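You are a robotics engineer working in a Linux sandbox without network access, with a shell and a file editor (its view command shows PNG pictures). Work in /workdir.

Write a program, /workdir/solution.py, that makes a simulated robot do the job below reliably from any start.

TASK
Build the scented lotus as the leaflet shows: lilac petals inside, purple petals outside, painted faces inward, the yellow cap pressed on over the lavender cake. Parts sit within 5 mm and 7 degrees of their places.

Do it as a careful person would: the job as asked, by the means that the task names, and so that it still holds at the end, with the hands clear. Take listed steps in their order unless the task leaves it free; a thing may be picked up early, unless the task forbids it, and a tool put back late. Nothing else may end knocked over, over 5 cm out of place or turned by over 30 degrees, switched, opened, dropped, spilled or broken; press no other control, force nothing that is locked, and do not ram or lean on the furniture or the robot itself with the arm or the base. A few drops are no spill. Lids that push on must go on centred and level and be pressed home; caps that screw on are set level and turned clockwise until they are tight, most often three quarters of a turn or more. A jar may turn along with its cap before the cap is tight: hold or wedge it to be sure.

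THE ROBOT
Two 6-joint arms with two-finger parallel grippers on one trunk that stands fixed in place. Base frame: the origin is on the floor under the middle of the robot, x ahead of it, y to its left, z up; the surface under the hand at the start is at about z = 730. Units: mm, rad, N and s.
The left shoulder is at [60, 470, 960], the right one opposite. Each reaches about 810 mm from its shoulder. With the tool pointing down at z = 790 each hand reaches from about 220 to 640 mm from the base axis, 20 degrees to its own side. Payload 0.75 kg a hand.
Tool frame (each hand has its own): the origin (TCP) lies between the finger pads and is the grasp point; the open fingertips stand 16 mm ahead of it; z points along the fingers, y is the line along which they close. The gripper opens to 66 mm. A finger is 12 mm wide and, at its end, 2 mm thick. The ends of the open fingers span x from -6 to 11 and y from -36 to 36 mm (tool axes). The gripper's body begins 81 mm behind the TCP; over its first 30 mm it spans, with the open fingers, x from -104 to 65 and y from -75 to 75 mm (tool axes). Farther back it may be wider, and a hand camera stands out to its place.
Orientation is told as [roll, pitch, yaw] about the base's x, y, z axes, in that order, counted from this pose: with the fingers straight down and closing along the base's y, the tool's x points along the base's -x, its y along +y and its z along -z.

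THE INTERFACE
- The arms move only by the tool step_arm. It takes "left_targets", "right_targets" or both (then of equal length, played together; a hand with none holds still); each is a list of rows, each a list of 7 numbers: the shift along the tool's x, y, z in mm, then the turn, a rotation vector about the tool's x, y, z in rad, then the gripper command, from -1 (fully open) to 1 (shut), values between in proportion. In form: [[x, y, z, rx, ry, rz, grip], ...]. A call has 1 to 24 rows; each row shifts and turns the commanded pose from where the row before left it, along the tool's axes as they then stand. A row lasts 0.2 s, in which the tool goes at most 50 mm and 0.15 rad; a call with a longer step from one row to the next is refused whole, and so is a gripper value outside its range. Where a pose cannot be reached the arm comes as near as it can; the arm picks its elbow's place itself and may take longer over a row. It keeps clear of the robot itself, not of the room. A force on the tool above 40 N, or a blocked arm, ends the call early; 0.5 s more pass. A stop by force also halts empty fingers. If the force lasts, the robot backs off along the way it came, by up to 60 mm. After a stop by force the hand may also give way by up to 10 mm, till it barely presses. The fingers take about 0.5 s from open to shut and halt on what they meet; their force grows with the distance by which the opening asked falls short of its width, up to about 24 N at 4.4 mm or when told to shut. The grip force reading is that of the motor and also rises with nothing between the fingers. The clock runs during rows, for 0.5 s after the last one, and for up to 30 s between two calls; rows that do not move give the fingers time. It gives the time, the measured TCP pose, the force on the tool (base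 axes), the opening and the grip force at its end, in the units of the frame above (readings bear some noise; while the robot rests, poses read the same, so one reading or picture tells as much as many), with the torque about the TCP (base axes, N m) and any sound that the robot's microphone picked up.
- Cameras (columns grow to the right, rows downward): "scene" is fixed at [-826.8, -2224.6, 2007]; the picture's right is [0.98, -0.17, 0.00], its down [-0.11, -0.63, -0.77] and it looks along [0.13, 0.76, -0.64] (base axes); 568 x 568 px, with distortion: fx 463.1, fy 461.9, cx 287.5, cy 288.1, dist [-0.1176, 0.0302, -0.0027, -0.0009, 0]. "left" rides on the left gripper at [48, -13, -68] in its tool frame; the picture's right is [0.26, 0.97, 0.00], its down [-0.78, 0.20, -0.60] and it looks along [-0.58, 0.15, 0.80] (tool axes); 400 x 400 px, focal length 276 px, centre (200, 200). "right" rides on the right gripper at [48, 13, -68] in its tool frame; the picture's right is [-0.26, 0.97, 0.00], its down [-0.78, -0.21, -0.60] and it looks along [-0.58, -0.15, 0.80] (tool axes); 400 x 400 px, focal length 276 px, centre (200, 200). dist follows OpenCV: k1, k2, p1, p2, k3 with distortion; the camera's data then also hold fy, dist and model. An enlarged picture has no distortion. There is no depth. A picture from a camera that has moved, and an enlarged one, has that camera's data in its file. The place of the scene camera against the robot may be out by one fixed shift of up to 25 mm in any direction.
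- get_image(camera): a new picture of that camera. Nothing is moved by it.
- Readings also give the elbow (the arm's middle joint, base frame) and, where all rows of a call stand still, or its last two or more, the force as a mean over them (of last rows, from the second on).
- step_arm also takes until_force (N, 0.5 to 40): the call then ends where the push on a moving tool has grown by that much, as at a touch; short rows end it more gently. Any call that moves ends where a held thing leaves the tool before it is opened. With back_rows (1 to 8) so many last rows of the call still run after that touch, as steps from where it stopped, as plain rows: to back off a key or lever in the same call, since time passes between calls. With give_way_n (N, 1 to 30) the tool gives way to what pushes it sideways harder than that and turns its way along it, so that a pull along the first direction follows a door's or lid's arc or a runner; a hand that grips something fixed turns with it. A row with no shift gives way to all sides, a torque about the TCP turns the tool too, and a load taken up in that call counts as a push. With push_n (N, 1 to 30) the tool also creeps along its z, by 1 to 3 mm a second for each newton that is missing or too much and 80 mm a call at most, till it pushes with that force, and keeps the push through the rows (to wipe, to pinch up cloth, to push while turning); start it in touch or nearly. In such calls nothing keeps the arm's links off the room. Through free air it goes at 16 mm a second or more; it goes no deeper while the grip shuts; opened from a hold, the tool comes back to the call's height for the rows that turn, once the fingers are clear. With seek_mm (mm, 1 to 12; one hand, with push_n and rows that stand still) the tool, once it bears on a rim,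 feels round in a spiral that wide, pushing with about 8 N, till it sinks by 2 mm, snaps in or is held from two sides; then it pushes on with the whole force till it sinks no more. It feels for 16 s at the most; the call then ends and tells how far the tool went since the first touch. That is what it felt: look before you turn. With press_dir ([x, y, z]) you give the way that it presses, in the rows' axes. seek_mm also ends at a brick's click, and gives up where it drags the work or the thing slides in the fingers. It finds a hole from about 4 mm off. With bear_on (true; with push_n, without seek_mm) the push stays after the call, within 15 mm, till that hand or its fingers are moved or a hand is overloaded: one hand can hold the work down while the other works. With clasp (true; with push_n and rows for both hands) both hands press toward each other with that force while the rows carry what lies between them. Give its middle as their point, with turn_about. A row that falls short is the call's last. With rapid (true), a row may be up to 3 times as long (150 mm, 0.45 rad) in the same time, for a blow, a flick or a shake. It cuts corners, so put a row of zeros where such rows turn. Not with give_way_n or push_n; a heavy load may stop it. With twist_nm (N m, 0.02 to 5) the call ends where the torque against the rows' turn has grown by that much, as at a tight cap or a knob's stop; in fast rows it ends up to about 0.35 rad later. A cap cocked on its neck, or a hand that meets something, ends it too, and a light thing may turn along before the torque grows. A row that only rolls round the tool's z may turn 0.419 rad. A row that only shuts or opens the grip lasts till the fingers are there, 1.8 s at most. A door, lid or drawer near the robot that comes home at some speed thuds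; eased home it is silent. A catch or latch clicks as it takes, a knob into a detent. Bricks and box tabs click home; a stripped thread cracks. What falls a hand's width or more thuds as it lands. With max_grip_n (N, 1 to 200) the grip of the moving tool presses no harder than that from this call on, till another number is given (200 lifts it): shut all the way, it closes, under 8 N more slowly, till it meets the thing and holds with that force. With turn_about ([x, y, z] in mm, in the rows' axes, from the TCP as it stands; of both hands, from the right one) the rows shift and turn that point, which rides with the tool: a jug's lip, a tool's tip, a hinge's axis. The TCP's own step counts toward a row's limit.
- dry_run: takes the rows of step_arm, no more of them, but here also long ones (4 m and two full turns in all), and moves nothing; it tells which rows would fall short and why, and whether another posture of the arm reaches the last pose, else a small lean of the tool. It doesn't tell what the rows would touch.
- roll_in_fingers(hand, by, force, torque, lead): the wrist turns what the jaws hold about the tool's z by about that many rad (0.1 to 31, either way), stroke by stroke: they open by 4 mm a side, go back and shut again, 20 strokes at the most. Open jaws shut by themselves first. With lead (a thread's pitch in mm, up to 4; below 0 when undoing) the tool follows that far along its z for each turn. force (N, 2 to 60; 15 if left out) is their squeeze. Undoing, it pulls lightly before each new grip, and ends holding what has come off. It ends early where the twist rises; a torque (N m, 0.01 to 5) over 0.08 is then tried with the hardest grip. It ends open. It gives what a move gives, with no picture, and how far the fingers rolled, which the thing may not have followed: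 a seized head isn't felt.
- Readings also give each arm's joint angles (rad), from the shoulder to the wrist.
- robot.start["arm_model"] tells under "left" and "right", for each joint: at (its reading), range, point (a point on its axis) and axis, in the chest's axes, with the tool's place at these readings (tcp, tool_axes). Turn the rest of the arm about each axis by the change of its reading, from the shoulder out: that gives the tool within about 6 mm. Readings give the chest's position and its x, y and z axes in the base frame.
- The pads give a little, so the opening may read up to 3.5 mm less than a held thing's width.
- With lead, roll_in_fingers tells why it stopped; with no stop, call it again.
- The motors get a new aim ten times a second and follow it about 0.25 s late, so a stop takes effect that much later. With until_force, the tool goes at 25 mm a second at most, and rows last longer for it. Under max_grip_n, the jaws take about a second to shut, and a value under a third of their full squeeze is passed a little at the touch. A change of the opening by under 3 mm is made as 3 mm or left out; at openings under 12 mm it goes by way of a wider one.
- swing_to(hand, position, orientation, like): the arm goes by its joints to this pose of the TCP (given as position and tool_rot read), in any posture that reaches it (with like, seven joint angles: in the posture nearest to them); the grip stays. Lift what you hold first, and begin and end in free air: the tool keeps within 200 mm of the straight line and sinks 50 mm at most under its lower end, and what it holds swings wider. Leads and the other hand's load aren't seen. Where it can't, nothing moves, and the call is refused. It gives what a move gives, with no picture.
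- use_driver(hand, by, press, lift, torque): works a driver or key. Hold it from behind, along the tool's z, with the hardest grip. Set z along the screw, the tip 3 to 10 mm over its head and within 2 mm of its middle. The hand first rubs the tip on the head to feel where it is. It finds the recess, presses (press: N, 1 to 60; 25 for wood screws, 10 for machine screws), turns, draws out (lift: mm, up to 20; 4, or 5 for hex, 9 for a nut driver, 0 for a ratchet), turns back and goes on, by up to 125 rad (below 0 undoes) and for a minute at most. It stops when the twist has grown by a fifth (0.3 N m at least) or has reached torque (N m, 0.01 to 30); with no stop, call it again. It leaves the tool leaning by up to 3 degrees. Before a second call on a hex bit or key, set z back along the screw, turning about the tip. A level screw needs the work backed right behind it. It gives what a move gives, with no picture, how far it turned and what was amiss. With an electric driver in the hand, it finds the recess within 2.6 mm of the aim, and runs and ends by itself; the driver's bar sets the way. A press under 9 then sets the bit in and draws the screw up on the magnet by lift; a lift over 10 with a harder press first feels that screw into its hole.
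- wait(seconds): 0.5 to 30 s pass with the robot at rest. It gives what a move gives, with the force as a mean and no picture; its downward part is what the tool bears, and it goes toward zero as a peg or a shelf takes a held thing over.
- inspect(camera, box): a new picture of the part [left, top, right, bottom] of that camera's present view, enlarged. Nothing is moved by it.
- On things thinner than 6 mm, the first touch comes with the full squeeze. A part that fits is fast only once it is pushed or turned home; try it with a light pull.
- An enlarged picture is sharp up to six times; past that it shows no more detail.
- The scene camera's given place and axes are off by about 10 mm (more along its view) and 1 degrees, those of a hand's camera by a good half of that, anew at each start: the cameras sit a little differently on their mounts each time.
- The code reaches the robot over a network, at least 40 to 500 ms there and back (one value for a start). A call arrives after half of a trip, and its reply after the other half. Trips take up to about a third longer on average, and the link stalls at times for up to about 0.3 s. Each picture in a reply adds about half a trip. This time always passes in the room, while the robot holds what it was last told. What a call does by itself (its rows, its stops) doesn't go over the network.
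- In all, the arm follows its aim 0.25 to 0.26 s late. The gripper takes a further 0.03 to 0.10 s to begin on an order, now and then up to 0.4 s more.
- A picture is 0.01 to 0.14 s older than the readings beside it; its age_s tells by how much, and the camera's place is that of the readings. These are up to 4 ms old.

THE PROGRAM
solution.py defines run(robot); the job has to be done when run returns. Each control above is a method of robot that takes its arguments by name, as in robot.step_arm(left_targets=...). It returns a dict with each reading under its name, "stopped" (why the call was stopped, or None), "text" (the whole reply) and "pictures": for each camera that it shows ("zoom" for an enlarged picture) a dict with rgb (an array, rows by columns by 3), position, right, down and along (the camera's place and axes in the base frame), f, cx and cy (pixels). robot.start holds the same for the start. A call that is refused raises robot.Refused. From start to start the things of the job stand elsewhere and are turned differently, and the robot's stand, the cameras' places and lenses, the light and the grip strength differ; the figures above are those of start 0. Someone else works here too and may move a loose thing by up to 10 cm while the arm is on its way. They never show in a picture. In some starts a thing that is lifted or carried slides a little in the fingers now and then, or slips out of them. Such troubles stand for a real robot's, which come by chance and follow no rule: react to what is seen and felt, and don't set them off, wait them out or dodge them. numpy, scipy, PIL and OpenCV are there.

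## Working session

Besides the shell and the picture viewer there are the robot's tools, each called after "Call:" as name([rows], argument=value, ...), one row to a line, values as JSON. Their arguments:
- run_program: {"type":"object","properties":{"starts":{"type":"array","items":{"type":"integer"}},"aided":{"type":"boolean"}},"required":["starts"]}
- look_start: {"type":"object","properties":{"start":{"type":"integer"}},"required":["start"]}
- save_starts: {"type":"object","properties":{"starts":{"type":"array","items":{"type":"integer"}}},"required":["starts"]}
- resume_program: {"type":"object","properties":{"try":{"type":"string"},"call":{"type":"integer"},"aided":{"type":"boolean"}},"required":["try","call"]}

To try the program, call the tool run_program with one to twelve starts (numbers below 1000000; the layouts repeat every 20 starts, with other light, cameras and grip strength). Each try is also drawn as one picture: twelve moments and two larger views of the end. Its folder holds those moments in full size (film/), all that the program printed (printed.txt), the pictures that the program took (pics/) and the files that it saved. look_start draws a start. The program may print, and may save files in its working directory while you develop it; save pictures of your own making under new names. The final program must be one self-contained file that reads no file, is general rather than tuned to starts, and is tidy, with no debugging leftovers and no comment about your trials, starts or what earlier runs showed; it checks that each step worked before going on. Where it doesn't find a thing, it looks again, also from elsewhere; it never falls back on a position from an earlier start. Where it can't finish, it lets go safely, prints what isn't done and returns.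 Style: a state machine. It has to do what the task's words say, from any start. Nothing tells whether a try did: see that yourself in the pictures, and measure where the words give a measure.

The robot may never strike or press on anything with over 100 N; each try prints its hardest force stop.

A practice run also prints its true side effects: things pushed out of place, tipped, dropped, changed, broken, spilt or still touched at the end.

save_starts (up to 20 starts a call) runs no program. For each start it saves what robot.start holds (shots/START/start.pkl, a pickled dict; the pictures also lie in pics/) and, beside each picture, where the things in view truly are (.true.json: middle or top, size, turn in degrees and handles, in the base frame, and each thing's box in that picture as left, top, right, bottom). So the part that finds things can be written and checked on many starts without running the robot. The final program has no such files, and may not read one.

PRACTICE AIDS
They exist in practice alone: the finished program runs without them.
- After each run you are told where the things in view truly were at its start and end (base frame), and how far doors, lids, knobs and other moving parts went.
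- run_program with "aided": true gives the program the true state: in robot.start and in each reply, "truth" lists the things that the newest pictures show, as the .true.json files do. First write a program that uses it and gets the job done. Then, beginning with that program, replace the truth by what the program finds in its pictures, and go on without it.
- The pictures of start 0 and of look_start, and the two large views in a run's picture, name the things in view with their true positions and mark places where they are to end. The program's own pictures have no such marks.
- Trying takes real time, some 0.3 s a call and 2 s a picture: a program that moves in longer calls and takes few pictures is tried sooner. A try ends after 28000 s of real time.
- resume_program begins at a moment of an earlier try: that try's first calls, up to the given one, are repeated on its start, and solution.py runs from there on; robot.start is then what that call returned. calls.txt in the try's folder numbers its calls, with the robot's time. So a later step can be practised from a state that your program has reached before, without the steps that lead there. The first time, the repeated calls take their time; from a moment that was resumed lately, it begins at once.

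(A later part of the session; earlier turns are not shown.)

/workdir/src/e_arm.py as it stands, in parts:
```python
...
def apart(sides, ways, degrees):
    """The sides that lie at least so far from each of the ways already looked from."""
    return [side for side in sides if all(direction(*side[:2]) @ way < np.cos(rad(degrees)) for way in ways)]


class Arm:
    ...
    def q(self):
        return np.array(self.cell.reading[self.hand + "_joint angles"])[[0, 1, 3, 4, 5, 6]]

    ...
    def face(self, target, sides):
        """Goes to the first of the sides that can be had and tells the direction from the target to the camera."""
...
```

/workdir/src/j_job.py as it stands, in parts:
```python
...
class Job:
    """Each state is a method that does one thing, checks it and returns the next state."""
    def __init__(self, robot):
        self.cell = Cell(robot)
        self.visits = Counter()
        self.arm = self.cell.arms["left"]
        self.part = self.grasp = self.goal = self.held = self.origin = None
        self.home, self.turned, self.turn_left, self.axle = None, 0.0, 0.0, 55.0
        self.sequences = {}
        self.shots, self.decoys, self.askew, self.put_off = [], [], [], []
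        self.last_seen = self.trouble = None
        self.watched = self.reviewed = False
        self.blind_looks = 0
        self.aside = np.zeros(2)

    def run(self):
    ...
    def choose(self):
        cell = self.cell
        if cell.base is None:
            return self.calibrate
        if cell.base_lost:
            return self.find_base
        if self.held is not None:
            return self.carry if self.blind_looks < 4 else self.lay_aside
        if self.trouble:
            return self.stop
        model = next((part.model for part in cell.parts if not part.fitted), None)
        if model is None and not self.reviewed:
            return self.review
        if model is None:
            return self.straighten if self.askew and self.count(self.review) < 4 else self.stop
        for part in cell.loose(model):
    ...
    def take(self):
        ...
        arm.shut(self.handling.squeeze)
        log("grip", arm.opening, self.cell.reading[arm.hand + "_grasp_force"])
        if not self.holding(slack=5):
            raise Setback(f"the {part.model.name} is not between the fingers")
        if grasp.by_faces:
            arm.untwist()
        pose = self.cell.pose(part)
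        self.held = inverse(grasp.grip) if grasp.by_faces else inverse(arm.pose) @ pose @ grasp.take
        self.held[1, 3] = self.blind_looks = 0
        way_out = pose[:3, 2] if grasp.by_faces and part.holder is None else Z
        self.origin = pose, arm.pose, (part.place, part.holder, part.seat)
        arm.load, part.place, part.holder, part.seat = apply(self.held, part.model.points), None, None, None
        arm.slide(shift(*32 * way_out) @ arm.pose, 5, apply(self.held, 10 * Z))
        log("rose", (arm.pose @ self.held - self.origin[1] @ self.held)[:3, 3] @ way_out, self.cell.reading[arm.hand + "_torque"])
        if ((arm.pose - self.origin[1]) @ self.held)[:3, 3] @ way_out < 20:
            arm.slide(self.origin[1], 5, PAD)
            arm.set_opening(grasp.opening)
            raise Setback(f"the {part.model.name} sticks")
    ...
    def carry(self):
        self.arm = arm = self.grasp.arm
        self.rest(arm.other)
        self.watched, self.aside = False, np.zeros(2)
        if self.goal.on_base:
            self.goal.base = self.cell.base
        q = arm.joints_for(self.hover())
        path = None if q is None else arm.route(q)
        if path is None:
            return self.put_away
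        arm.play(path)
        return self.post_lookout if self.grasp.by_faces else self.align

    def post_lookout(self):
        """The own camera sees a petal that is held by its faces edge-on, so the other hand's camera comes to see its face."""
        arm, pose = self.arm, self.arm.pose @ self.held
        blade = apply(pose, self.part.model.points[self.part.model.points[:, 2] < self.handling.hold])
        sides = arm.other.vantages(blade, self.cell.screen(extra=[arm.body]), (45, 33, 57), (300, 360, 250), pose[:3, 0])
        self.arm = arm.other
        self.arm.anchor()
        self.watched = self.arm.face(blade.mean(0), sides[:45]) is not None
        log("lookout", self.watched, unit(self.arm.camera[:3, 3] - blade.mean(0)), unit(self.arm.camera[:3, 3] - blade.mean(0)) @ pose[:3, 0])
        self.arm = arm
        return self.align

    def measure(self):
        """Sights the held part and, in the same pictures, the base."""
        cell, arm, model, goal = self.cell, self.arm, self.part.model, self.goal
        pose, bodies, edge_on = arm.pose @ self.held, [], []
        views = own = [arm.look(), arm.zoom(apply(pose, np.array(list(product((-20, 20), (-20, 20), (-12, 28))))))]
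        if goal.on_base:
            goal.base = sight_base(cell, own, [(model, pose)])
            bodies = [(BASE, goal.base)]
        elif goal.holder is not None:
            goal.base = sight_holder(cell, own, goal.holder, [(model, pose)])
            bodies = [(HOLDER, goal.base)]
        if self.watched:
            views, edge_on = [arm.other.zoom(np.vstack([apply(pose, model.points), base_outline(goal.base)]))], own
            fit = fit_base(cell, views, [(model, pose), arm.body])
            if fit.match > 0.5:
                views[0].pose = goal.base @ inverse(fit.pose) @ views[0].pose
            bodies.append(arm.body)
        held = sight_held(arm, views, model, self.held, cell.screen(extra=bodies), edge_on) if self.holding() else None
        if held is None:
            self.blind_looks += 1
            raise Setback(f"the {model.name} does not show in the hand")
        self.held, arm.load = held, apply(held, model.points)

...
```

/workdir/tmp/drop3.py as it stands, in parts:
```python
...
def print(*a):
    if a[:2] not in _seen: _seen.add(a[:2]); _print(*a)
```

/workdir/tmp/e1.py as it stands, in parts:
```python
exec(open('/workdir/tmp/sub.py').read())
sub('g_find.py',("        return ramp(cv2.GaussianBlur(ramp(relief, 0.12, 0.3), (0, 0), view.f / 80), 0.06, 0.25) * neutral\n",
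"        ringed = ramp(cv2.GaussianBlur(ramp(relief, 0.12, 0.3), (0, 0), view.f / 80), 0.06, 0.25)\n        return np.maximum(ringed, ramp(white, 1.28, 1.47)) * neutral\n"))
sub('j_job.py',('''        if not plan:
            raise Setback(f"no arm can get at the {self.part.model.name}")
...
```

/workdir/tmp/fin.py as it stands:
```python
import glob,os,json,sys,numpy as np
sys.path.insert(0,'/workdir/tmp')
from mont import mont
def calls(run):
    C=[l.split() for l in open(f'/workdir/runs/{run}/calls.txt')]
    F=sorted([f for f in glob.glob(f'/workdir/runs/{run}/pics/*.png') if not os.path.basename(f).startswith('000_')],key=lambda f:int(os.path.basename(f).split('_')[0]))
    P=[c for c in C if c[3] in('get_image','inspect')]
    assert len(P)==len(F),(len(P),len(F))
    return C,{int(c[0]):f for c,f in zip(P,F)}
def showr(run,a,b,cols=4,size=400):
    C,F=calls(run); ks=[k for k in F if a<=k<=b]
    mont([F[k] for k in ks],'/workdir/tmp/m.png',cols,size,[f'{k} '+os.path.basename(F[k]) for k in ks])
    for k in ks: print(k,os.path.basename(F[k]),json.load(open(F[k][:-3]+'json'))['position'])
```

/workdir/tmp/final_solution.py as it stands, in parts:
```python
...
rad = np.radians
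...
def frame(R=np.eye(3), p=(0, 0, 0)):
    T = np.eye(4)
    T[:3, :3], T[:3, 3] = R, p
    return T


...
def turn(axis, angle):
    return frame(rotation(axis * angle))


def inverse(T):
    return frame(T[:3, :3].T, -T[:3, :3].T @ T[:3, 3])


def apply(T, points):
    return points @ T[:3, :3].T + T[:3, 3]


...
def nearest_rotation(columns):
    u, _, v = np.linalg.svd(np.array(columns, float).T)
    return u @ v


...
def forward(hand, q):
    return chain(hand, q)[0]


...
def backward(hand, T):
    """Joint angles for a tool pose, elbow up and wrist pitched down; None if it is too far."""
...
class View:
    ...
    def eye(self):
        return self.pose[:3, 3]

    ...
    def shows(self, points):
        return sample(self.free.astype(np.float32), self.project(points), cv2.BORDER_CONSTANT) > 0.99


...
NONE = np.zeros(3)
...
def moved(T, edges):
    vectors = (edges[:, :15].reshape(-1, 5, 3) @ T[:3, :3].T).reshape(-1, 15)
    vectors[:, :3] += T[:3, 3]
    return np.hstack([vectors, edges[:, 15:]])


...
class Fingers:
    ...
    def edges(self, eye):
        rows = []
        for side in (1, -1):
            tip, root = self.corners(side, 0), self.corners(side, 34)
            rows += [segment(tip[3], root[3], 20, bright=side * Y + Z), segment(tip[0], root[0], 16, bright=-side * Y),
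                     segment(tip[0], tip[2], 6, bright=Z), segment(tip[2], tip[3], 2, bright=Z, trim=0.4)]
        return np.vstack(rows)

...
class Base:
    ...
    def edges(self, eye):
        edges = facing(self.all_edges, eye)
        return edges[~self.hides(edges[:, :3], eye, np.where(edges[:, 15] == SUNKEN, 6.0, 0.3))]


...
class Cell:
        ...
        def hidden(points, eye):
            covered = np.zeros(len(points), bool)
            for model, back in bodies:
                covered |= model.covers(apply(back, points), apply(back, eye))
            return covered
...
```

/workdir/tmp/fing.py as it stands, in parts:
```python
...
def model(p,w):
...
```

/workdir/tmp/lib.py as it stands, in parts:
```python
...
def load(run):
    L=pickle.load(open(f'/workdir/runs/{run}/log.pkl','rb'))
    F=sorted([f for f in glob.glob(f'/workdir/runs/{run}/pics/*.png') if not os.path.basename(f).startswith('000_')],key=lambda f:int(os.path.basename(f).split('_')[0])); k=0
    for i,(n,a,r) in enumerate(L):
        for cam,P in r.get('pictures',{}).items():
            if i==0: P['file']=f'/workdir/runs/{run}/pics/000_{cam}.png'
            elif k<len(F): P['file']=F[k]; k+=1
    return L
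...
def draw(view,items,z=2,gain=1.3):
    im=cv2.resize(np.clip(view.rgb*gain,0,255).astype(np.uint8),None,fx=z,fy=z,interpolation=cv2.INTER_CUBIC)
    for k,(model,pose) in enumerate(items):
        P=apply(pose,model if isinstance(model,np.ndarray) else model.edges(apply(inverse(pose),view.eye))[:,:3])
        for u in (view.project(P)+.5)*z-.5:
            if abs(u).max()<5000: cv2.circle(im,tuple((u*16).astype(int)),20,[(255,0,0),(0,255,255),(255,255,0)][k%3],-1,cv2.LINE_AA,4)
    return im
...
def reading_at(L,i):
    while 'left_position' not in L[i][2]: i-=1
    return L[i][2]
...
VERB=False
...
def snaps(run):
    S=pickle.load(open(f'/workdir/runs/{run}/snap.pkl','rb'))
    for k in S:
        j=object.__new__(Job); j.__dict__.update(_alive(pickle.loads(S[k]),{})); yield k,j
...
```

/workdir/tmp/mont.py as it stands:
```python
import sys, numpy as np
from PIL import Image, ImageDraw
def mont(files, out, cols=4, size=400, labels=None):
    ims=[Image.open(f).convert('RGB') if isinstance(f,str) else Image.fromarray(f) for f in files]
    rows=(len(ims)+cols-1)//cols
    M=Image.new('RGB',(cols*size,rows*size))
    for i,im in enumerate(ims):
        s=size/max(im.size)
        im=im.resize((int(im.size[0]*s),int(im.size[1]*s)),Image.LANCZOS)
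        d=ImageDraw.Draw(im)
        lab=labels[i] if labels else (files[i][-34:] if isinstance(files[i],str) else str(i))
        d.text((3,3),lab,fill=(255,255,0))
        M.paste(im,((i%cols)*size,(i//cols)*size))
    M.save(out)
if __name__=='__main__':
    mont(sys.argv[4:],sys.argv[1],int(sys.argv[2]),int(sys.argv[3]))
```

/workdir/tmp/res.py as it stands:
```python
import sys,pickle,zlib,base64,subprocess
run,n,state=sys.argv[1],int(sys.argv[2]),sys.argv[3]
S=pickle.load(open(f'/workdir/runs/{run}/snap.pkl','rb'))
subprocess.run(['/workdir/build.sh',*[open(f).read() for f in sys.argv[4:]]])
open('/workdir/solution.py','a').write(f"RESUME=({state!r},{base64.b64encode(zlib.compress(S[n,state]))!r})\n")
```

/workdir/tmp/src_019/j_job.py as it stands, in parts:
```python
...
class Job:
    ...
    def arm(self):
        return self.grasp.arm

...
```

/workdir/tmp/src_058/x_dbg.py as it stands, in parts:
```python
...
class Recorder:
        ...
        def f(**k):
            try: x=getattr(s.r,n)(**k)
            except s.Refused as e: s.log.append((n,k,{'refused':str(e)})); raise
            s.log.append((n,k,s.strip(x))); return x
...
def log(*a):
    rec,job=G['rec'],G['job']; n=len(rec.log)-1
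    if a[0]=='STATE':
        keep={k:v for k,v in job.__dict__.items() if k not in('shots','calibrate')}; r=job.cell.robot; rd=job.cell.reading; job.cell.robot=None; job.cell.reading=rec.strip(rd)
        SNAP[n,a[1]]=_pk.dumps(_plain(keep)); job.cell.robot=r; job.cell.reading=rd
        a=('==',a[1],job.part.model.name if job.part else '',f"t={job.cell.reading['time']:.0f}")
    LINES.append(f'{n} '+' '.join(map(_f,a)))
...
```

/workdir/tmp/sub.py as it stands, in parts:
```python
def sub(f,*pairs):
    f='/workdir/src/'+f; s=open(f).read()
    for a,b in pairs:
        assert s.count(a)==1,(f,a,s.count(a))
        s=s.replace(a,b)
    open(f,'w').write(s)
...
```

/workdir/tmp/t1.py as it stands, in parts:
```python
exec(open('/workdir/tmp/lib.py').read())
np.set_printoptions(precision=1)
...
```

Call:
run_program(starts=[303,285,309,317,280,323], aided=false)

```text
start 303: the program ran to its end; ended at 1405 s after 652 calls; force stops 0; side effects: none; picture: runs/066_start303/film.png
truly, at the start (base frame, mm): scent cup middle [288.0, 85.0, 752.0], turned 139.0 degrees; lavender cake middle [363.0, 182.0, 754.0], turned 166.0 degrees; lilac petal middle [308.0, 255.0, 810.0], turned -90.0 degrees; lilac petal middle [368.0, 292.0, 810.0], turned -90.0 degrees; lilac petal middle [428.0, 329.0, 810.0], turned -90.0 degrees; lilac petal middle [488.0, 366.0, 810.0], turned -90.0 degrees; lilac petal middle [548.0, 403.0, 810.0], turned -90.0 degrees; purple petal middle [301.0, -195.0, 825.0], turned -90.0 degrees; purple petal middle [361.0, -232.0, 825.0], turned -90.0 degrees; purple petal middle [421.0, -269.0, 825.0], turned -90.0 degrees; purple petal middle [481.0, -306.0, 825.0], turned -90.0 degrees; purple petal middle [541.0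, -343.0, 825.0], turned -90.0 degrees; flower heart cap middle [575.0, -206.0, 754.0], turned -27.0 degrees; lotus base middle [465.0, 30.0, 764.0], turned -90.0 degrees; grey craft board middle [430.0, 30.0, 744.0], turned -90.0 degrees
truly, at the end (base frame, mm): scent cup middle [465.0, 24.0, 776.0], turned 160.0 degrees; lilac petal middle [421.0, 56.0, 833.0], turned 54.0 degrees; lilac petal middle [420.0, -8.0, 833.0], turned 126.0 degrees; lilac petal middle [481.0, -29.0, 833.0], turned -162.0 degrees; lilac petal middle [520.0, 24.0, 833.0], turned -90.0 degrees; lilac petal middle [482.0, 76.0, 833.0], turned -18.0 degrees; purple petal middle [351.0, 24.0, 835.0], turned 90.0 degrees; purple petal middle [430.0, 132.0, 835.0], turned 18.0 degrees; purple petal middle [557.0, 90.0, 835.0], turned -54.0 degrees; purple petal middle [557.0, -43.0, 835.0], turned -126.0 degrees; purple petal middle [430.0, -84.0, 835.0], turned 162.0 degrees; flower heart cap middle [465.0, 24.0, 798.0], turned -18.0 degrees
The lotus is built.
last: 651 == stop purple petal t=1398 built 13

start 285: the program ran to its end; ended at 1642 s after 692 calls; force stops 0; side effects: none; picture: runs/066_start285/film.png
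truly, at the start (base frame, mm): scent cup middle [596.0, 365.0, 752.0], turned 36.0 degrees; lavender cake middle [446.0, 266.0, 754.0], turned 36.0 degrees; lilac petal middle [308.0, 305.0, 810.0], turned -90.0 degrees; lilac petal middle [368.0, 342.0, 810.0], turned -90.0 degrees; lilac petal middle [428.0, 379.0, 810.0], turned -90.0 degrees; lilac petal middle [487.0, 416.0, 810.0], turned -90.0 degrees; lilac petal middle [548.0, 453.0, 810.0], turned -90.0 degrees; purple petal middle [301.0, -145.0, 825.0], turned -90.0 degrees; purple petal middle [361.0, -182.0, 825.0], turned -90.0 degrees; purple petal middle [421.0, -219.0, 825.0], turned -90.0 degrees; purple petal middle [481.0, -256.0, 825.0], turned -90.0 degrees; purple petal middle [541.0, -293.0, 825.0], turned -90.0 degrees; flower heart cap middle [382.0, -109.0, 754.0], turned 110.0 degrees; lotus base middle [465.0, 80.0, 764.0], turned -90.0 degrees; grey craft board middle [430.0, 80.0, 744.0], turned -90.0 degrees; scented lotus leaflet middle [756.0, 15.0, 863.0], turned -88.0 degrees
truly, at the end (base frame, mm): scent cup middle [464.0, 77.0, 776.0], turned 7.0 degrees; lilac petal middle [419.0, 108.0, 833.0], turned 54.0 degrees; lilac petal middle [420.0, 44.0, 833.0], turned 126.0 degrees; lilac petal middle [481.0, 25.0, 833.0], turned -162.0 degrees; lilac petal middle [519.0, 77.0, 833.0], turned -90.0 degrees; lilac petal middle [481.0, 129.0, 833.0], turned -18.0 degrees; purple petal middle [351.0, 75.0, 835.0], turned 90.0 degrees; purple petal middle [428.0, 184.0, 835.0], turned 18.0 degrees; purple petal middle [555.0, 144.0, 835.0], turned -54.0 degrees; purple petal middle [557.0, 11.0, 835.0], turned -126.0 degrees; purple petal middle [430.0, -32.0, 835.0], turned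 162.0 degrees; flower heart cap middle [464.0, 77.0, 798.0], turned -21.0 degrees
The lotus is built.
last: 690 == stop purple petal t=1632 built 13

start 309: the program ran to its end; ended at 1366 s after 686 calls; force stops 0; side effects: none; picture: runs/066_start309/film.png
truly, at the start (base frame, mm): scent cup middle [399.0, 386.0, 752.0], turned 84.0 degrees; lavender cake middle [495.0, 474.0, 745.0], turned -6.0 degrees; lilac petal middle [358.0, 255.0, 810.0], turned -90.0 degrees; lilac petal middle [418.0, 292.0, 810.0], turned -90.0 degrees; lilac petal middle [478.0, 329.0, 810.0], turned -90.0 degrees; lilac petal middle [538.0, 366.0, 810.0], turned -90.0 degrees; lilac petal middle [598.0, 403.0, 810.0], turned -90.0 degrees; purple petal middle [351.0, -195.0, 825.0], turned -90.0 degrees; purple petal middle [411.0, -232.0, 825.0], turned -90.0 degrees; purple petal middle [471.0, -269.0, 825.0], turned -90.0 degrees; purple petal middle [531.0, -306.0, 825.0], turned -90.0 degrees; purple petal middle [591.0, -343.0, 825.0], turned -90.0 degrees; flower heart cap middle [450.0, -136.0, 754.0], turned 36.0 degrees; grey craft board middle [480.0, 30.0, 744.0], turned -90.0 degrees; lotus base middle [515.0, 30.0, 764.0], turned -90.0 degrees
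truly, at the end (base frame, mm): scent cup middle [513.0, 24.0, 776.0], turned 115.0 degrees; lilac petal middle [469.0, 56.0, 833.0], turned 54.0 degrees; lilac petal middle [469.0, -9.0, 833.0], turned 126.0 degrees; lilac petal middle [530.0, -29.0, 833.0], turned -162.0 degrees; lilac petal middle [568.0, 24.0, 833.0], turned -90.0 degrees; lilac petal middle [531.0, 75.0, 833.0], turned -18.0 degrees; purple petal middle [400.0, 23.0, 835.0], turned 90.0 degrees; purple petal middle [478.0, 131.0, 835.0], turned 18.0 degrees; purple petal middle [605.0, 91.0, 835.0], turned -54.0 degrees; purple petal middle [606.0, -43.0, 835.0], turned -126.0 degrees; purple petal middle [479.0, -85.0, 835.0], turned 162.0 degrees; flower heart cap middle [513.0, 24.0, 798.0], turned 149.0 degrees
The lotus is built.
last: 684 == stop purple petal t=1359 built 13

start 317: the program ran to its end; ended at 1738 s after 783 calls; force stops 0; side effects: none; picture: runs/066_start317/film.png
truly, at the start (base frame, mm): scent cup middle [455.0, 505.0, 752.0], turned 65.0 degrees; lavender cake middle [588.0, 440.0, 754.0], turned -130.0 degrees; lilac petal middle [358.0, 355.0, 810.0], turned -90.0 degrees; lilac petal middle [418.0, 392.0, 810.0], turned -90.0 degrees; lilac petal middle [478.0, 429.0, 810.0], turned -90.0 degrees; lilac petal middle [537.0, 466.0, 810.0], turned -90.0 degrees; lilac petal middle [598.0, 503.0, 810.0], turned -90.0 degrees; purple petal middle [351.0, -95.0, 825.0], turned -90.0 degrees; purple petal middle [411.0, -132.0, 825.0], turned -90.0 degrees; purple petal middle [471.0, -169.0, 825.0], turned -90.0 degrees; purple petal middle [531.0, -206.0, 825.0], turned -90.0 degrees; purple petal middle [591.0, -243.0, 825.0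], turned -90.0 degrees; flower heart cap middle [313.0, -8.0, 754.0], turned -107.0 degrees; grey craft board middle [480.0, 130.0, 744.0], turned -90.0 degrees; lotus base middle [515.0, 130.0, 764.0], turned -90.0 degrees
truly, at the end (base frame, mm): scent cup middle [516.0, 119.0, 776.0], turned 172.0 degrees; lilac petal middle [472.0, 152.0, 833.0], turned 53.0 degrees; lilac petal middle [471.0, 89.0, 833.0], turned 125.0 degrees; lilac petal middle [532.0, 67.0, 833.0], turned -163.0 degrees; lilac petal middle [570.0, 119.0, 833.0], turned -91.0 degrees; lilac petal middle [534.0, 172.0, 833.0], turned -19.0 degrees; purple petal middle [402.0, 121.0, 835.0], turned 89.0 degrees; purple petal middle [482.0, 228.0, 835.0], turned 17.0 degrees; purple petal middle [609.0, 185.0, 835.0], turned -55.0 degrees; purple petal middle [607.0, 52.0, 835.0], turned -127.0 degrees; purple petal middle [479.0, 12.0, 835.0], turned 161.0 degrees; flower heart cap middle [516.0, 119.0, 798.0], turned -49.0 degrees
The lotus is built.
last: 781 == stop purple petal t=1728 built 13

start 280: the program ran to its end; ended at 1386 s after 688 calls; force stops 0; side effects: none; picture: runs/066_start280/film.png
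truly, at the start (base frame, mm): scent cup middle [455.0, 189.0, 752.0], turned 164.0 degrees; lavender cake middle [514.0, 219.0, 754.0], turned 73.0 degrees; lilac petal middle [308.0, 255.0, 810.0], turned -90.0 degrees; lilac petal middle [368.0, 292.0, 810.0], turned -90.0 degrees; lilac petal middle [428.0, 329.0, 810.0], turned -90.0 degrees; lilac petal middle [488.0, 366.0, 810.0], turned -90.0 degrees; lilac petal middle [548.0, 403.0, 810.0], turned -90.0 degrees; purple petal middle [301.0, -195.0, 825.0], turned -90.0 degrees; purple petal middle [361.0, -232.0, 825.0], turned -90.0 degrees; purple petal middle [421.0, -269.0, 825.0], turned -90.0 degrees; purple petal middle [481.0, -306.0, 825.0], turned -90.0 degrees; purple petal middle [541.0, -343.0, 825.0], turned -90.0 degrees; flower heart cap middle [329.0, -321.0, 754.0], turned -47.0 degrees; lotus base middle [465.0, 30.0, 764.0], turned -90.0 degrees; grey craft board middle [430.0, 30.0, 744.0], turned -90.0 degrees; scented lotus leaflet middle [731.0, 67.0, 863.0], turned -87.0 degrees
truly, at the end (base frame, mm): scent cup middle [462.0, 27.0, 776.0], turned 113.0 degrees; lilac petal middle [418.0, 59.0, 833.0], turned 54.0 degrees; lilac petal middle [418.0, -5.0, 833.0], turned 126.0 degrees; lilac petal middle [479.0, -25.0, 833.0], turned -162.0 degrees; lilac petal middle [517.0, 27.0, 833.0], turned -90.0 degrees; lilac petal middle [479.0, 79.0, 833.0], turned -18.0 degrees; purple petal middle [348.0, 27.0, 835.0], turned 90.0 degrees; purple petal middle [427.0, 135.0, 835.0], turned 18.0 degrees; purple petal middle [554.0, 94.0, 835.0], turned -54.0 degrees; purple petal middle [554.0, -40.0, 835.0], turned -126.0 degrees; purple petal middle [427.0, -81.0, 835.0], turned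 162.0 degrees; flower heart cap middle [462.0, 27.0, 798.0], turned -32.0 degrees
Setback: the yellow cap is not where it was
The lotus is built.
last: 687 == stop purple petal t=1380 built 13

start 323: the program ran to its end; ended at 1361 s after 689 calls; force stops 0; side effects: none; picture: runs/066_start323/film.png
truly, at the start (base frame, mm): scent cup middle [288.0, 85.0, 752.0], turned 139.0 degrees; lilac petal middle [308.0, 255.0, 810.0], turned -90.0 degrees; lilac petal middle [368.0, 292.0, 810.0], turned -90.0 degrees; lilac petal middle [428.0, 329.0, 810.0], turned -90.0 degrees; lilac petal middle [488.0, 366.0, 810.0], turned -90.0 degrees; lilac petal middle [548.0, 403.0, 810.0], turned -90.0 degrees; purple petal middle [301.0, -195.0, 825.0], turned -90.0 degrees; purple petal middle [361.0, -232.0, 825.0], turned -90.0 degrees; purple petal middle [421.0, -269.0, 825.0], turned -90.0 degrees; purple petal middle [481.0, -306.0, 825.0], turned -90.0 degrees; purple petal middle [541.0, -343.0, 825.0], turned -90.0 degrees; flower heart cap middle [575.0, -206.0, 754.0], turned -27.0 degrees; lotus base middle [465.0, 30.0, 764.0], turned -90.0 degrees; grey craft board middle [430.0, 30.0, 744.0], turned -90.0 degrees
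truly, at the end (base frame, mm): scent cup middle [464.0, 25.0, 776.0], turned 48.0 degrees; lilac petal middle [420.0, 57.0, 833.0], turned 54.0 degrees; lilac petal middle [420.0, -7.0, 833.0], turned 126.0 degrees; lilac petal middle [481.0, -27.0, 833.0], turned -162.0 degrees; lilac petal middle [519.0, 26.0, 833.0], turned -90.0 degrees; lilac petal middle [481.0, 77.0, 833.0], turned -18.0 degrees; purple petal middle [350.0, 24.0, 835.0], turned 90.0 degrees; purple petal middle [428.0, 133.0, 835.0], turned 18.0 degrees; purple petal middle [555.0, 92.0, 835.0], turned -54.0 degrees; purple petal middle [556.0, -41.0, 835.0], turned -126.0 degrees; purple petal middle [430.0, -83.0, 835.0], turned 162.0 degrees; flower heart cap middle [464.0, 25.0, 798.0], turned -24.0 degrees
Setback: the scent cup is not where it was
Setback: the right arm was stopped: stopped in row 8 (right hand): the held thing left the tool; the commanded pose is 
The lotus is built.
last: 687 == stop purple petal t=1353 built 13
```

```bash
cd /workdir && grep -h "untwist" runs/066*/trace.txt; grep -B8 -A12 "left the tool" runs/066_start323/trace.txt | cut -c1-200; cat > tmp/q.py <<'E'
exec(open('/workdir/tmp/lib.py').read()); exec(open('tmp/fin.py').read())
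np.set_printoptions(precision=2,suppress=True,linewidth=200)
def P_of(f):
    P=json.load(open(f[:-3]+'json')); P['rgb']=cv2.imread(f)[...,::-1].copy(); return P
def cam(P): return frame(nearest_rotation([P['right'],P['down'],P['along']]),P['position'])
ims=[]
for run,dev,n,built in (('059_start285','066_start285',483,9),('060_start317','066_start317',550,8),('060_start309','066_start309',687,12)):
    C,F=calls(run); L=load(dev)
    given={}
    for i,(nm,a,r) in enumerate(L):
        if nm=='get_image' and a['camera'] not in given and i>10:
            h=a['camera']; q=np.array(reading_at(L,i)[h+'_joint angles'])[[0,1,3,4,5,6]]; given[h]=inverse(forward(h,q))@cam(r['pictures'][h])
    k,j=[(k,j) for k,j in snaps(dev) if k[1]=='press' and len(j.cell.built())==built][-1]
    rd=dict(reading_at(L,k[0])); P=[P_of(F[n+d]) for d in range(3)]
    for h,p in (('right',P[0]),('left',P[2])): rd[h+'_joint angles']=np.insert(backward(h,cam(p)@inverse(given[h])),2,0)
    class R:
        Refused=Exception
        def __init__(s): s.i=0
        def get_image(s,camera): s.i+=1; return {'pictures':{camera:P[s.i-1]}}
        def inspect(s,camera,box): s.i+=1; return {'pictures':{'zoom':P[s.i-1]}}
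    j.cell.reading=rd; j.cell.robot=R(); VERB=True
    print(run,k,j.arm.hand,j.watched)
    old=sight_held
    def sight_held(arm,views,model,held,hidden,edge_on=()):
        for v in [*views,*edge_on]:
            pose=arm.pose@held; e=moved(pose,model.edges(apply(inverse(pose),v.eye)))[:,:3]; ok=v.shows(e)&~hidden(e,v.eye)
            ims.append(draw(v,[(e[ok],np.eye(4)),(e[~ok],np.eye(4))]))
        return old(arm,views,model,held,hidden,edge_on)
    try: j.measure()
    except Setback as e: print(e)
    sight_held=old
mont(ims,'tmp/m.png',3,480)
E
python3 tmp/q.py
```

```text
258 seated lilac petal 0.79 218 [-0.5  0.1 -1.  -0.3  2.8 -0.7]
258 == choose lilac petal t=493
258 == turn_base lilac petal t=493
260 stroke right [ 0.1  0.2 -1. ] [-0.3 -0.9 -0.2] 2.47
262 base 0.71 563 [ 1.2 -1.5 -0.9  0.   0.   0.1]
270 leg 29.90 [-1.4  1.1  0.2  0.3 -0.   0. ] [8.7, 15.6, 1.9] [-0.12, 0.2, 0.03]
271 leg 30.70 [ 8.6 -8.  -0.1 -0.7 -0.6  0.2] [-1.4, -12.7, 10.7] [0.15, 0.0, 0.21]
272 leg 31.20 [ 4.6 -6.8  0.2 -1.2 -0.1  0.1] [-7.0, -19.5, 13.1] [0.16, 0.11, 0.21]
274 SETBACK the right arm was stopped: stopped in row 8 (right hand): the held thing left the tool; the commanded pose is now the measured one
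274 == recover lilac petal t=524
277 == choose lilac petal t=529
277 == find_base lilac petal t=529
281 base 0.68 994 [ 0.   0.   2.4  0.  -0.   0.1]
281 == choose lilac petal t=538
281 == turn_base lilac petal t=538
283 stroke left [ 0.4 -0.  -0.9] [-0.9  0.  -0.4] 3.36
285 base 0.72 423 [ 1.  -2.  -2.7  0.   0.4 -0.2]
289 leg 29.90 [-0.4  1.4 -0.1 -0.  -0.1 -0.3] [11.2, -12.9, -0.7] [-0.14, -0.16, -0.07]
290 leg 30.40 [-7.2 -5.8 -0.7 -0.6  1.3  1.2] [-13.6, 2.5, 11.6] [0.03, -0.47, 0.63]
291 leg 30.20 [-6.3 -4.8 -1.2 -0.3  0.9  0.8] [-13.3, 3.1, 9.0] [-0.01, -0.54, 0.54]
292 leg 29.90 [-0.3  3.2 -1.7  0.7  0.3 -0. ] [-12.0, 17.0, 8.4] [-0.11, -0.27, 0.2]
059_start285 (482, 'press') right True
base 0.71 517 [ 1.62 -0.49 -0.97  0.02  0.39 -0.02]
base 0.68 234 [ 3.23  0.77  1.03  0.06 -0.04 -0.23]
held 0.54 132 [-8.21  0.   -3.14  0.   -3.72  0.01]
held again 0.60 91 [ 0.34 -0.    4.82  0.    0.92  0.01]
held final 0.39 254 [ 2.44  2.82 -0.32 -1.19  1.53  1.23]
the purple petal does not show in the hand
060_start317 (475, 'press') right True
base 0.50 407 [ 3.23 -2.79  6.7  -0.11 -0.29 -1.17]
the base is not where it was
060_start309 (654, 'press') right True
base 0.71 511 [ 1.   -1.48 -1.27  0.22  0.09  0.15]
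base 0.61 261 [-3.5   0.63 -0.48 -0.02  0.19 -0.1 ]
held 0.48 137 [-1.19  0.    3.2   0.   -1.83  0.01]
held again 0.58 92 [ 6.75  0.   11.94 -0.    2.85  0.  ]
held final 0.38 238 [ 2.59  3.14  0.49 -1.62  1.65  0.85]
the purple petal does not show in the hand
```

View /workdir/tmp/m.png

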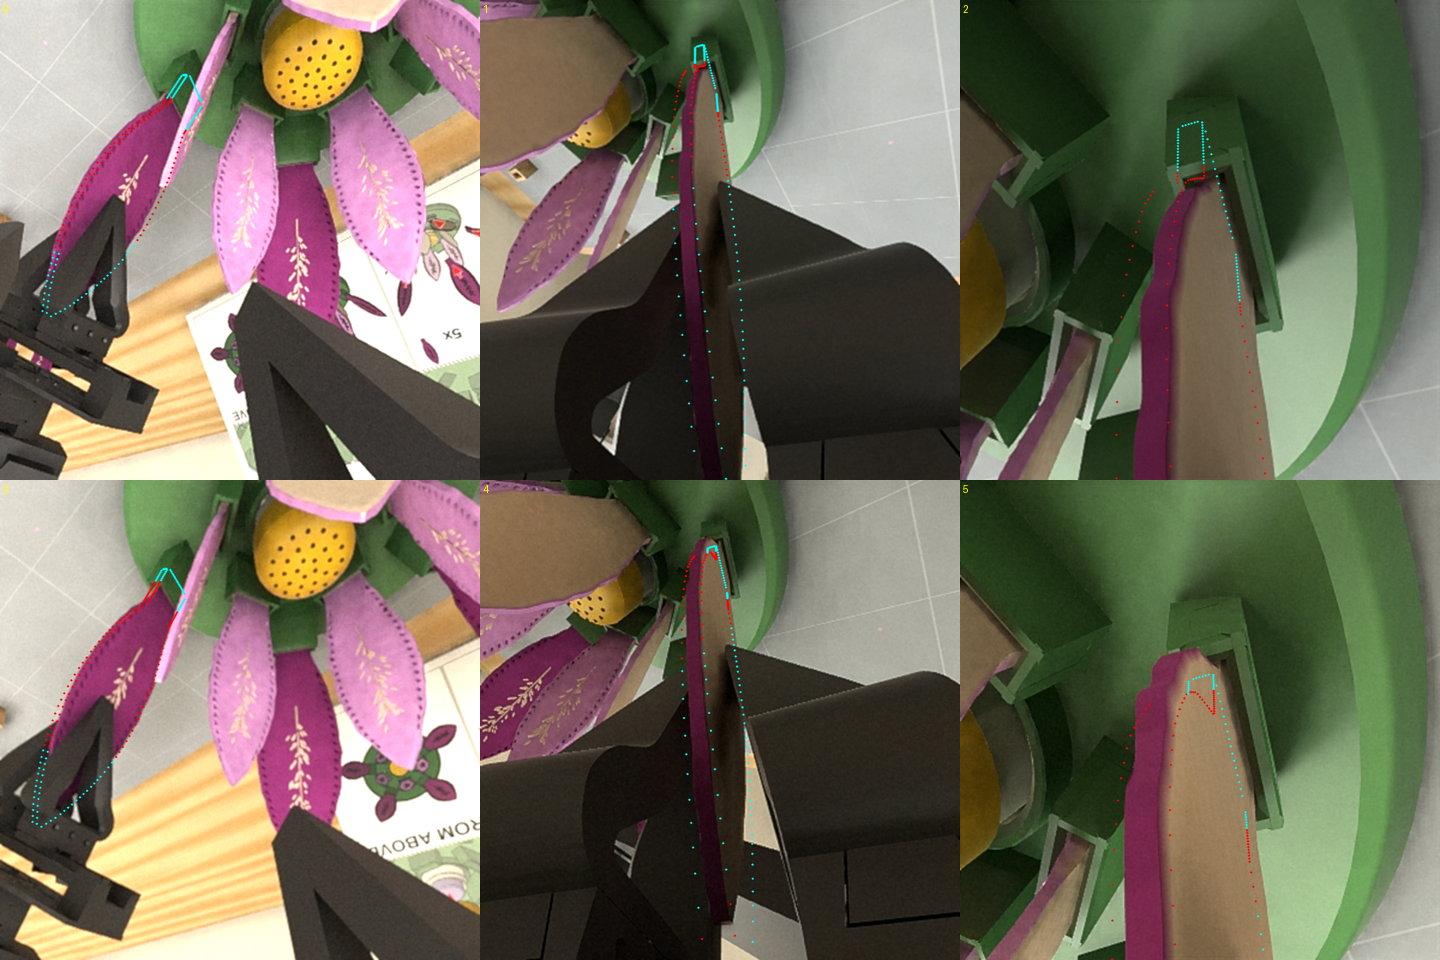

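```bash
cd /workdir && grep -n "watched\|blind_looks" src/*.py | cut -c1-170 && cat > tmp/q.py <<'E'
exec(open('/workdir/tmp/sub.py').read())
sub('j_job.py',
('''        self.last_seen = self.trouble = None
        self.watched = self.reviewed = False
        self.blind_looks = 0
''','''        self.last_seen = self.trouble = self.lookout = None
        self.reviewed = False
        self.blind_looks = []
'''),
("self.carry if self.blind_looks < 4 else","self.carry if len(self.blind_looks) < 4 else"),
("        self.held[1, 3] = self.blind_looks = 0\n","        self.held[1, 3], self.blind_looks = 0, []\n"),
("self.watched, self.aside = False, np.zeros(2)","self.lookout, self.aside = NONE, np.zeros(2)"),
('''        self.watched = self.arm.face(blade.mean(0), sides[:45]) is not None
        log("lookout", self.watched,''','''        way = self.arm.face(blade.mean(0), sorted(sides[:45], key=lambda side: not apart([side], self.blind_looks, 20)))
        self.lookout = NONE if way is None else way
        log("lookout", way is not None,'''),
("        if self.watched:\n","        if self.lookout.any():\n"),
("            self.blind_looks += 1\n","            self.blind_looks.append(self.lookout)\n"))
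sub('j_job.py',
('''        self.last_seen = self.trouble = self.lookout = None
        self.reviewed = False
        self.blind_looks = []
''','''        self.last_seen = self.trouble = None
        self.reviewed = False
        self.lookout = NONE     # the direction from which the other hand's camera watches the held part
        self.blind_looks = []   # the lookouts that have failed to show it
'''))
E
python3 tmp/q.py; grep -n "== take lilac" runs/066_start303/trace.txt; cat > tmp/inj.py <<'E'
_take=Job.take; _n=[0]
def take(s):
    if not hasattr(s,'lookout'): s.lookout=NONE; s.blind_looks=[]
    _n[0]+=1
    if _n[0]==1: s.part.place=s.part.place@turn(Z,rad(INJ))
    return _take(s)
Job.take=take
_choose=Job.choose
def choose(s):
    return s.stop if len(s.cell.built())>=8 else _choose(s)
Job.choose=choose
E
echo "INJ=8" > tmp/inj2.py
```

```text
src/j_job.py:25:        self.watched = self.reviewed = False
src/j_job.py:26:        self.blind_looks = 0
src/j_job.py:88:            return self.carry if self.blind_looks < 4 else self.lay_aside
src/j_job.py:424:        self.held[1, 3] = self.blind_looks = 0
src/j_job.py:461:        self.watched, self.aside = False, np.zeros(2)
src/j_job.py:478:        self.watched = self.arm.face(blade.mean(0), sides[:45]) is not None
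src/j_job.py:479:        log("lookout", self.watched, unit(self.arm.camera[:3, 3] - blade.mean(0)), unit(self.arm.camera[:3, 3] - blade.mean(0)) @ pose[:3, 0])
src/j_job.py:494:        if self.watched:
src/j_job.py:502:            self.blind_looks += 1
108:150 == take lilac petal t=298
165:210 == take lilac petal t=418
211:259 == take lilac petal t=523
257:310 == take lilac petal t=630
303:360 == take lilac petal t=740
```

```bash
cd /workdir && python3 tmp/res.py 066_start303 360 take tmp/inj.py tmp/inj2.py && tail -c 300 build.sh
```

```text
2664 solution.py
#!/bin/bash
# usage: build.sh [python lines appended]
cd /workdir; cat src/[a-x]_*.py > solution.py; for l in "$@"; do echo "$l" >> solution.py; done; python3 -c "import ast;ast.parse(open('solution.py').read())"; wc -l solution.py
```

Call:
resume_program(try="066_start303", call=360)

```text
start 303: the program ran to its end; ended at 810 s after 33 calls; force stops 0; side effects: none; picture: runs/067_start303/film.png
truly, at the start (base frame, mm): scent cup middle [288.0, 85.0, 752.0], turned 139.0 degrees; lavender cake middle [363.0, 182.0, 754.0], turned 166.0 degrees; lilac petal middle [308.0, 255.0, 810.0], turned -90.0 degrees; lilac petal middle [368.0, 292.0, 810.0], turned -90.0 degrees; lilac petal middle [428.0, 329.0, 810.0], turned -90.0 degrees; lilac petal middle [488.0, 366.0, 810.0], turned -90.0 degrees; lilac petal middle [548.0, 403.0, 810.0], turned -90.0 degrees; purple petal middle [301.0, -195.0, 825.0], turned -90.0 degrees; purple petal middle [361.0, -232.0, 825.0], turned -90.0 degrees; purple petal middle [421.0, -269.0, 825.0], turned -90.0 degrees; purple petal middle [481.0, -306.0, 825.0], turned -90.0 degrees; purple petal middle [541.0, -343.0, 825.0], turned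 -90.0 degrees; flower heart cap middle [575.0, -206.0, 754.0], turned -27.0 degrees; lotus base middle [465.0, 30.0, 764.0], turned -90.0 degrees; grey craft board middle [430.0, 30.0, 744.0], turned -90.0 degrees
truly, at the end (base frame, mm): scent cup middle [459.0, 31.0, 776.0], turned -127.0 degrees; lilac petal middle [415.0, -1.0, 833.0], turned 126.0 degrees; lilac petal middle [476.0, -22.0, 833.0], turned -162.0 degrees; lilac petal middle [514.0, 30.0, 833.0], turned -90.0 degrees; lilac petal middle [476.0, 82.0, 833.0], turned -18.0 degrees; lilac petal middle [415.0, 62.0, 833.0], turned 54.0 degrees; purple petal middle [298.0, -195.0, 825.0], turned -90.0 degrees; purple petal middle [358.0, -232.0, 825.0], turned -90.0 degrees; purple petal middle [418.0, -269.0, 825.0], turned -90.0 degrees; purple petal middle [478.0, -306.0, 825.0], turned -90.0 degrees; purple petal middle [538.0, -343.0, 825.0], turned -90.0 degrees; flower heart cap middle [459.0, 31.0, 798.0], turned 54.0 degrees
Not done: a purple petal is not built in; a purple petal is not built in; a purple petal is not built in; a purple petal is not built in; a purple petal is not built in
last: 32 == stop lilac petal t=805 built 8
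```

```bash
cd /workdir && head -30 runs/067_start303/trace.txt | cut -c1-160
```

```text
0 == take lilac petal t=740
3 grip 3.30 30.10
3 untwist 0.33 3.30
4 untwist 0.18 3.00
6 rose 32.94 [0.0, -0.16, 0.02]
6 == carry lilac petal t=752
8 == post_lookout lilac petal t=764
11 lookout True [ 0.4 -0.6  0.7] -0.81
11 == align lilac petal t=773
13 base 0.74 529 [ 0.8 -1.8  0.   0.   0.  -0.2]
14 base 0.73 414 [-0.5  2.   0.6  0.1  0.3  0.3]
14 held 0.82 140 [ 2.  -0.   0.4  0.   1.2  0. ]
14 held final 0.73 352 [ 0.  -0.3  0.3  0.8 -0.1  0.1]
14 offset [ 4.6 -1.5 31. ] [-1.5 -0.3 -0.2]
14 == enter lilac petal t=773
15 lower 24.50 0.00 [ 2.4 -0.7 23.3] [-2.4 -0.2  2.3] 3.00 None
15 mouth [ 2.4 -0.7 23.3]
16 lower 12.00 0.00 [ 0.6 -0.1 11. ] [ 7.5 -1.5  2.7] 3.00 None
16 == press lilac petal t=778
17 lower -2 0 [ 0.3 -0.2 -0.3] [ 9.8 -1.2  6.3] 3.00 None
18 lower -2 4 [-0.8  0.5 -0.2] [ 9.4 -1.7 11.4] 3.00 None
19 lower -2 8 [-1.5  0.7  0.2] [ 6.4 -0.7 12.7] 3.00 None
21 base 0.74 434 [-0.  -0.3 -0.3 -0.1 -0.  -0. ]
22 base 0.74 376 [-0.1  1.8  0.4  0.   0.3  0.3]
22 held 0.82 64 [ 0.1 -0.  -0.1  0.   0.1 -0. ]
22 held final 0.70 153 [ 0.9 -1.1  1.8  0.1  0.3  0.2]
22 pressed [-0.4 -0.3 -1.2] [ 0.1  0.5 57. ]
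22 == release lilac petal t=782
25 == choose lilac petal t=790
25 == check lilac petal t=790
```

```bash
cd /workdir && printf 'INJ=10\nArm.untwist=lambda a:None\n' > tmp/inj2.py && python3 tmp/res.py 066_start303 360 take tmp/inj.py tmp/inj2.py
```

```text
2665 solution.py
```

Call:
resume_program(try="066_start303", call=360)

```text
start 303: the program ran to its end; ended at 832 s after 44 calls; force stops 0; side effects: none; picture: runs/068_start303/film.png
truly, at the start (base frame, mm): scent cup middle [288.0, 85.0, 752.0], turned 139.0 degrees; lavender cake middle [363.0, 182.0, 754.0], turned 166.0 degrees; lilac petal middle [308.0, 255.0, 810.0], turned -90.0 degrees; lilac petal middle [368.0, 292.0, 810.0], turned -90.0 degrees; lilac petal middle [428.0, 329.0, 810.0], turned -90.0 degrees; lilac petal middle [488.0, 366.0, 810.0], turned -90.0 degrees; lilac petal middle [548.0, 403.0, 810.0], turned -90.0 degrees; purple petal middle [301.0, -195.0, 825.0], turned -90.0 degrees; purple petal middle [361.0, -232.0, 825.0], turned -90.0 degrees; purple petal middle [421.0, -269.0, 825.0], turned -90.0 degrees; purple petal middle [481.0, -306.0, 825.0], turned -90.0 degrees; purple petal middle [541.0, -343.0, 825.0], turned -90.0 degrees; flower heart cap middle [575.0, -206.0, 754.0], turned -27.0 degrees; lotus base middle [465.0, 30.0, 764.0], turned -90.0 degrees; grey craft board middle [430.0, 30.0, 744.0], turned -90.0 degrees
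truly, at the end (base frame, mm): scent cup middle [454.0, 33.0, 776.0], turned -127.0 degrees; lilac petal middle [410.0, 0.0, 833.0], turned 127.0 degrees; lilac petal middle [472.0, -19.0, 833.0], turned -161.0 degrees; lilac petal middle [509.0, 33.0, 833.0], turned -89.0 degrees; lilac petal middle [470.0, 85.0, 833.0], turned -17.0 degrees; lilac petal middle [409.0, 64.0, 833.0], turned 55.0 degrees; purple petal middle [296.0, -195.0, 825.0], turned -89.0 degrees; purple petal middle [356.0, -231.0, 825.0], turned -89.0 degrees; purple petal middle [416.0, -267.0, 825.0], turned -89.0 degrees; purple petal middle [477.0, -304.0, 825.0], turned -89.0 degrees; purple petal middle [537.0, -340.0, 825.0], turned -89.0 degrees; flower heart cap middle [454.0, 33.0, 798.0], turned 55.0 degrees
Setback: the lilac petal sticks
Not done: a purple petal is not built in; a purple petal is not built in; a purple petal is not built in; a purple petal is not built in; a purple petal is not built in
last: 43 == stop lilac petal t=827 built 8
```

```bash
cd /workdir && head -30 runs/068_start303/trace.txt | cut -c1-160
```

```text
0 == take lilac petal t=740
3 grip 4.00 29.30
4 rose 3.60 [0.1, -0.4, -0.36]
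6 SETBACK the lilac petal sticks
6 == recover lilac petal t=753
9 == choose lilac petal t=759
9 == turn_base lilac petal t=759
9 == plan lilac petal t=759
9 grasp left [ 0.   0.1 -1. ] 0.40 34.00 [430.4  53.9 769.1]
9 == approach lilac petal t=759
13 loose 0.79 195 [-8.8  3.1 -1.4 -0.5 -0.1 -9.4] [550.3 404.4 808.5]
13 == take lilac petal t=764
16 grip 3.00 30.10
17 rose 33.44 [0.05, -0.2, 0.04]
17 == carry lilac petal t=774
19 == post_lookout lilac petal t=786
22 lookout True [ 0.4 -0.6  0.7] -0.81
22 == align lilac petal t=795
24 base 0.73 580 [-4.8  1.3 -0.9  0.1  0.1  0.4]
25 base 0.71 462 [0.2 0.  0.3 0.  0.3 0.3]
25 held 0.82 139 [ 1.2 -0.  -1.1  0.   0.7  0. ]
25 held final 0.72 344 [-0.  -0.2  0.2  0.5 -0.2  0.1]
25 offset [-1.3 -2.1 33. ] [-0.8 -0.3  1. ]
25 == enter lilac petal t=795
26 lower 24.50 0.00 [ 1.6  0.2 24.6] [-1.4 -0.4  1.7] 3.00 None
26 mouth [ 1.6  0.2 24.6]
27 lower 12.00 0.00 [ 0.1  0.2 12.4] [ 6.9 -1.3  2. ] 3.00 None
27 == press lilac petal t=800
28 lower -2 0 [-0.5  0.8  0.8] [ 8.6 -1.5  6.7] 3.00 None
29 lower -2 4 [-2.2  0.8  0.7] [10.3 -1.   9.5] 3.00 None
```

```bash
cd /workdir && sed -n 54,112p runs/059_start280/calls.txt | awk '{printf "%s:%s:%s ",$1,$2,substr($4,1,4)}'; echo; python3 -c "
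exec(open('tmp/fin.py').read()); showr('059_start280',55,104,7,260)"
```

```text
54:93.5:insp 55:103.3:swin 56:104.9:step 57:108.8:step 58:108.8:get_ 59:109.0:insp 60:111.1:step 61:114.5:step 62:116.9:step 63:123.0:step 64:126.2:step 65:126.3:get_ 66:126.4:insp 67:128.4:step 68:130.0:step 69:131.4:step 70:132.6:step 71:132.7:get_ 72:132.8:insp 73:137.5:step 74:138.3:swin 75:140.2:step 76:146.1:step 77:149.3:step 78:151.9:step 79:153.1:step 80:155.6:step 81:157.6:step 82:158.4:swin 83:160.4:step 84:163.6:step 85:163.7:get_ 86:163.9:insp 87:169.2:step 88:169.3:get_ 89:169.5:insp 90:178.8:swin 91:180.3:step 92:184.4:step 93:184.5:get_ 94:184.7:insp 95:186.0:step 96:188.0:step 97:191.4:step 98:193.8:step 99:198.4:step 100:198.5:get_ 101:198.6:insp 102:200.6:step 103:202.4:step 104:203.6:step 105:204.8:step 106:204.9:get_ 107:205.0:insp 108:206.6:step 109:208.8:step 110:210.8:step 111:211.6:swin 112:213.2:step 
58 073_left.png [435.7, 179.4, 893.8]
59 074_zoom.png [435.7, 179.4, 893.8]
65 082_left.png [501.3, 51.2, 893.8]
66 083_zoom.png [501.3, 51.2, 893.8]
71 089_left.png [499.3, 48.5, 867.2]
72 090_zoom.png [499.4, 48.6, 867.1]
85 106_left.png [378.8, 242.9, 936.7]
86 107_zoom.png [378.8, 242.9, 936.7]
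88 110_left.png [434.8, 101.2, 935.9]
89 111_zoom.png [434.8, 101.2, 935.9]
93 116_left.png [395.1, 200.1, 879.3]
94 117_zoom.png [394.9, 200.2, 879.2]
100 124_left.png [437.6, 81.9, 884.9]
101 125_zoom.png [437.6, 81.9, 884.8]
```

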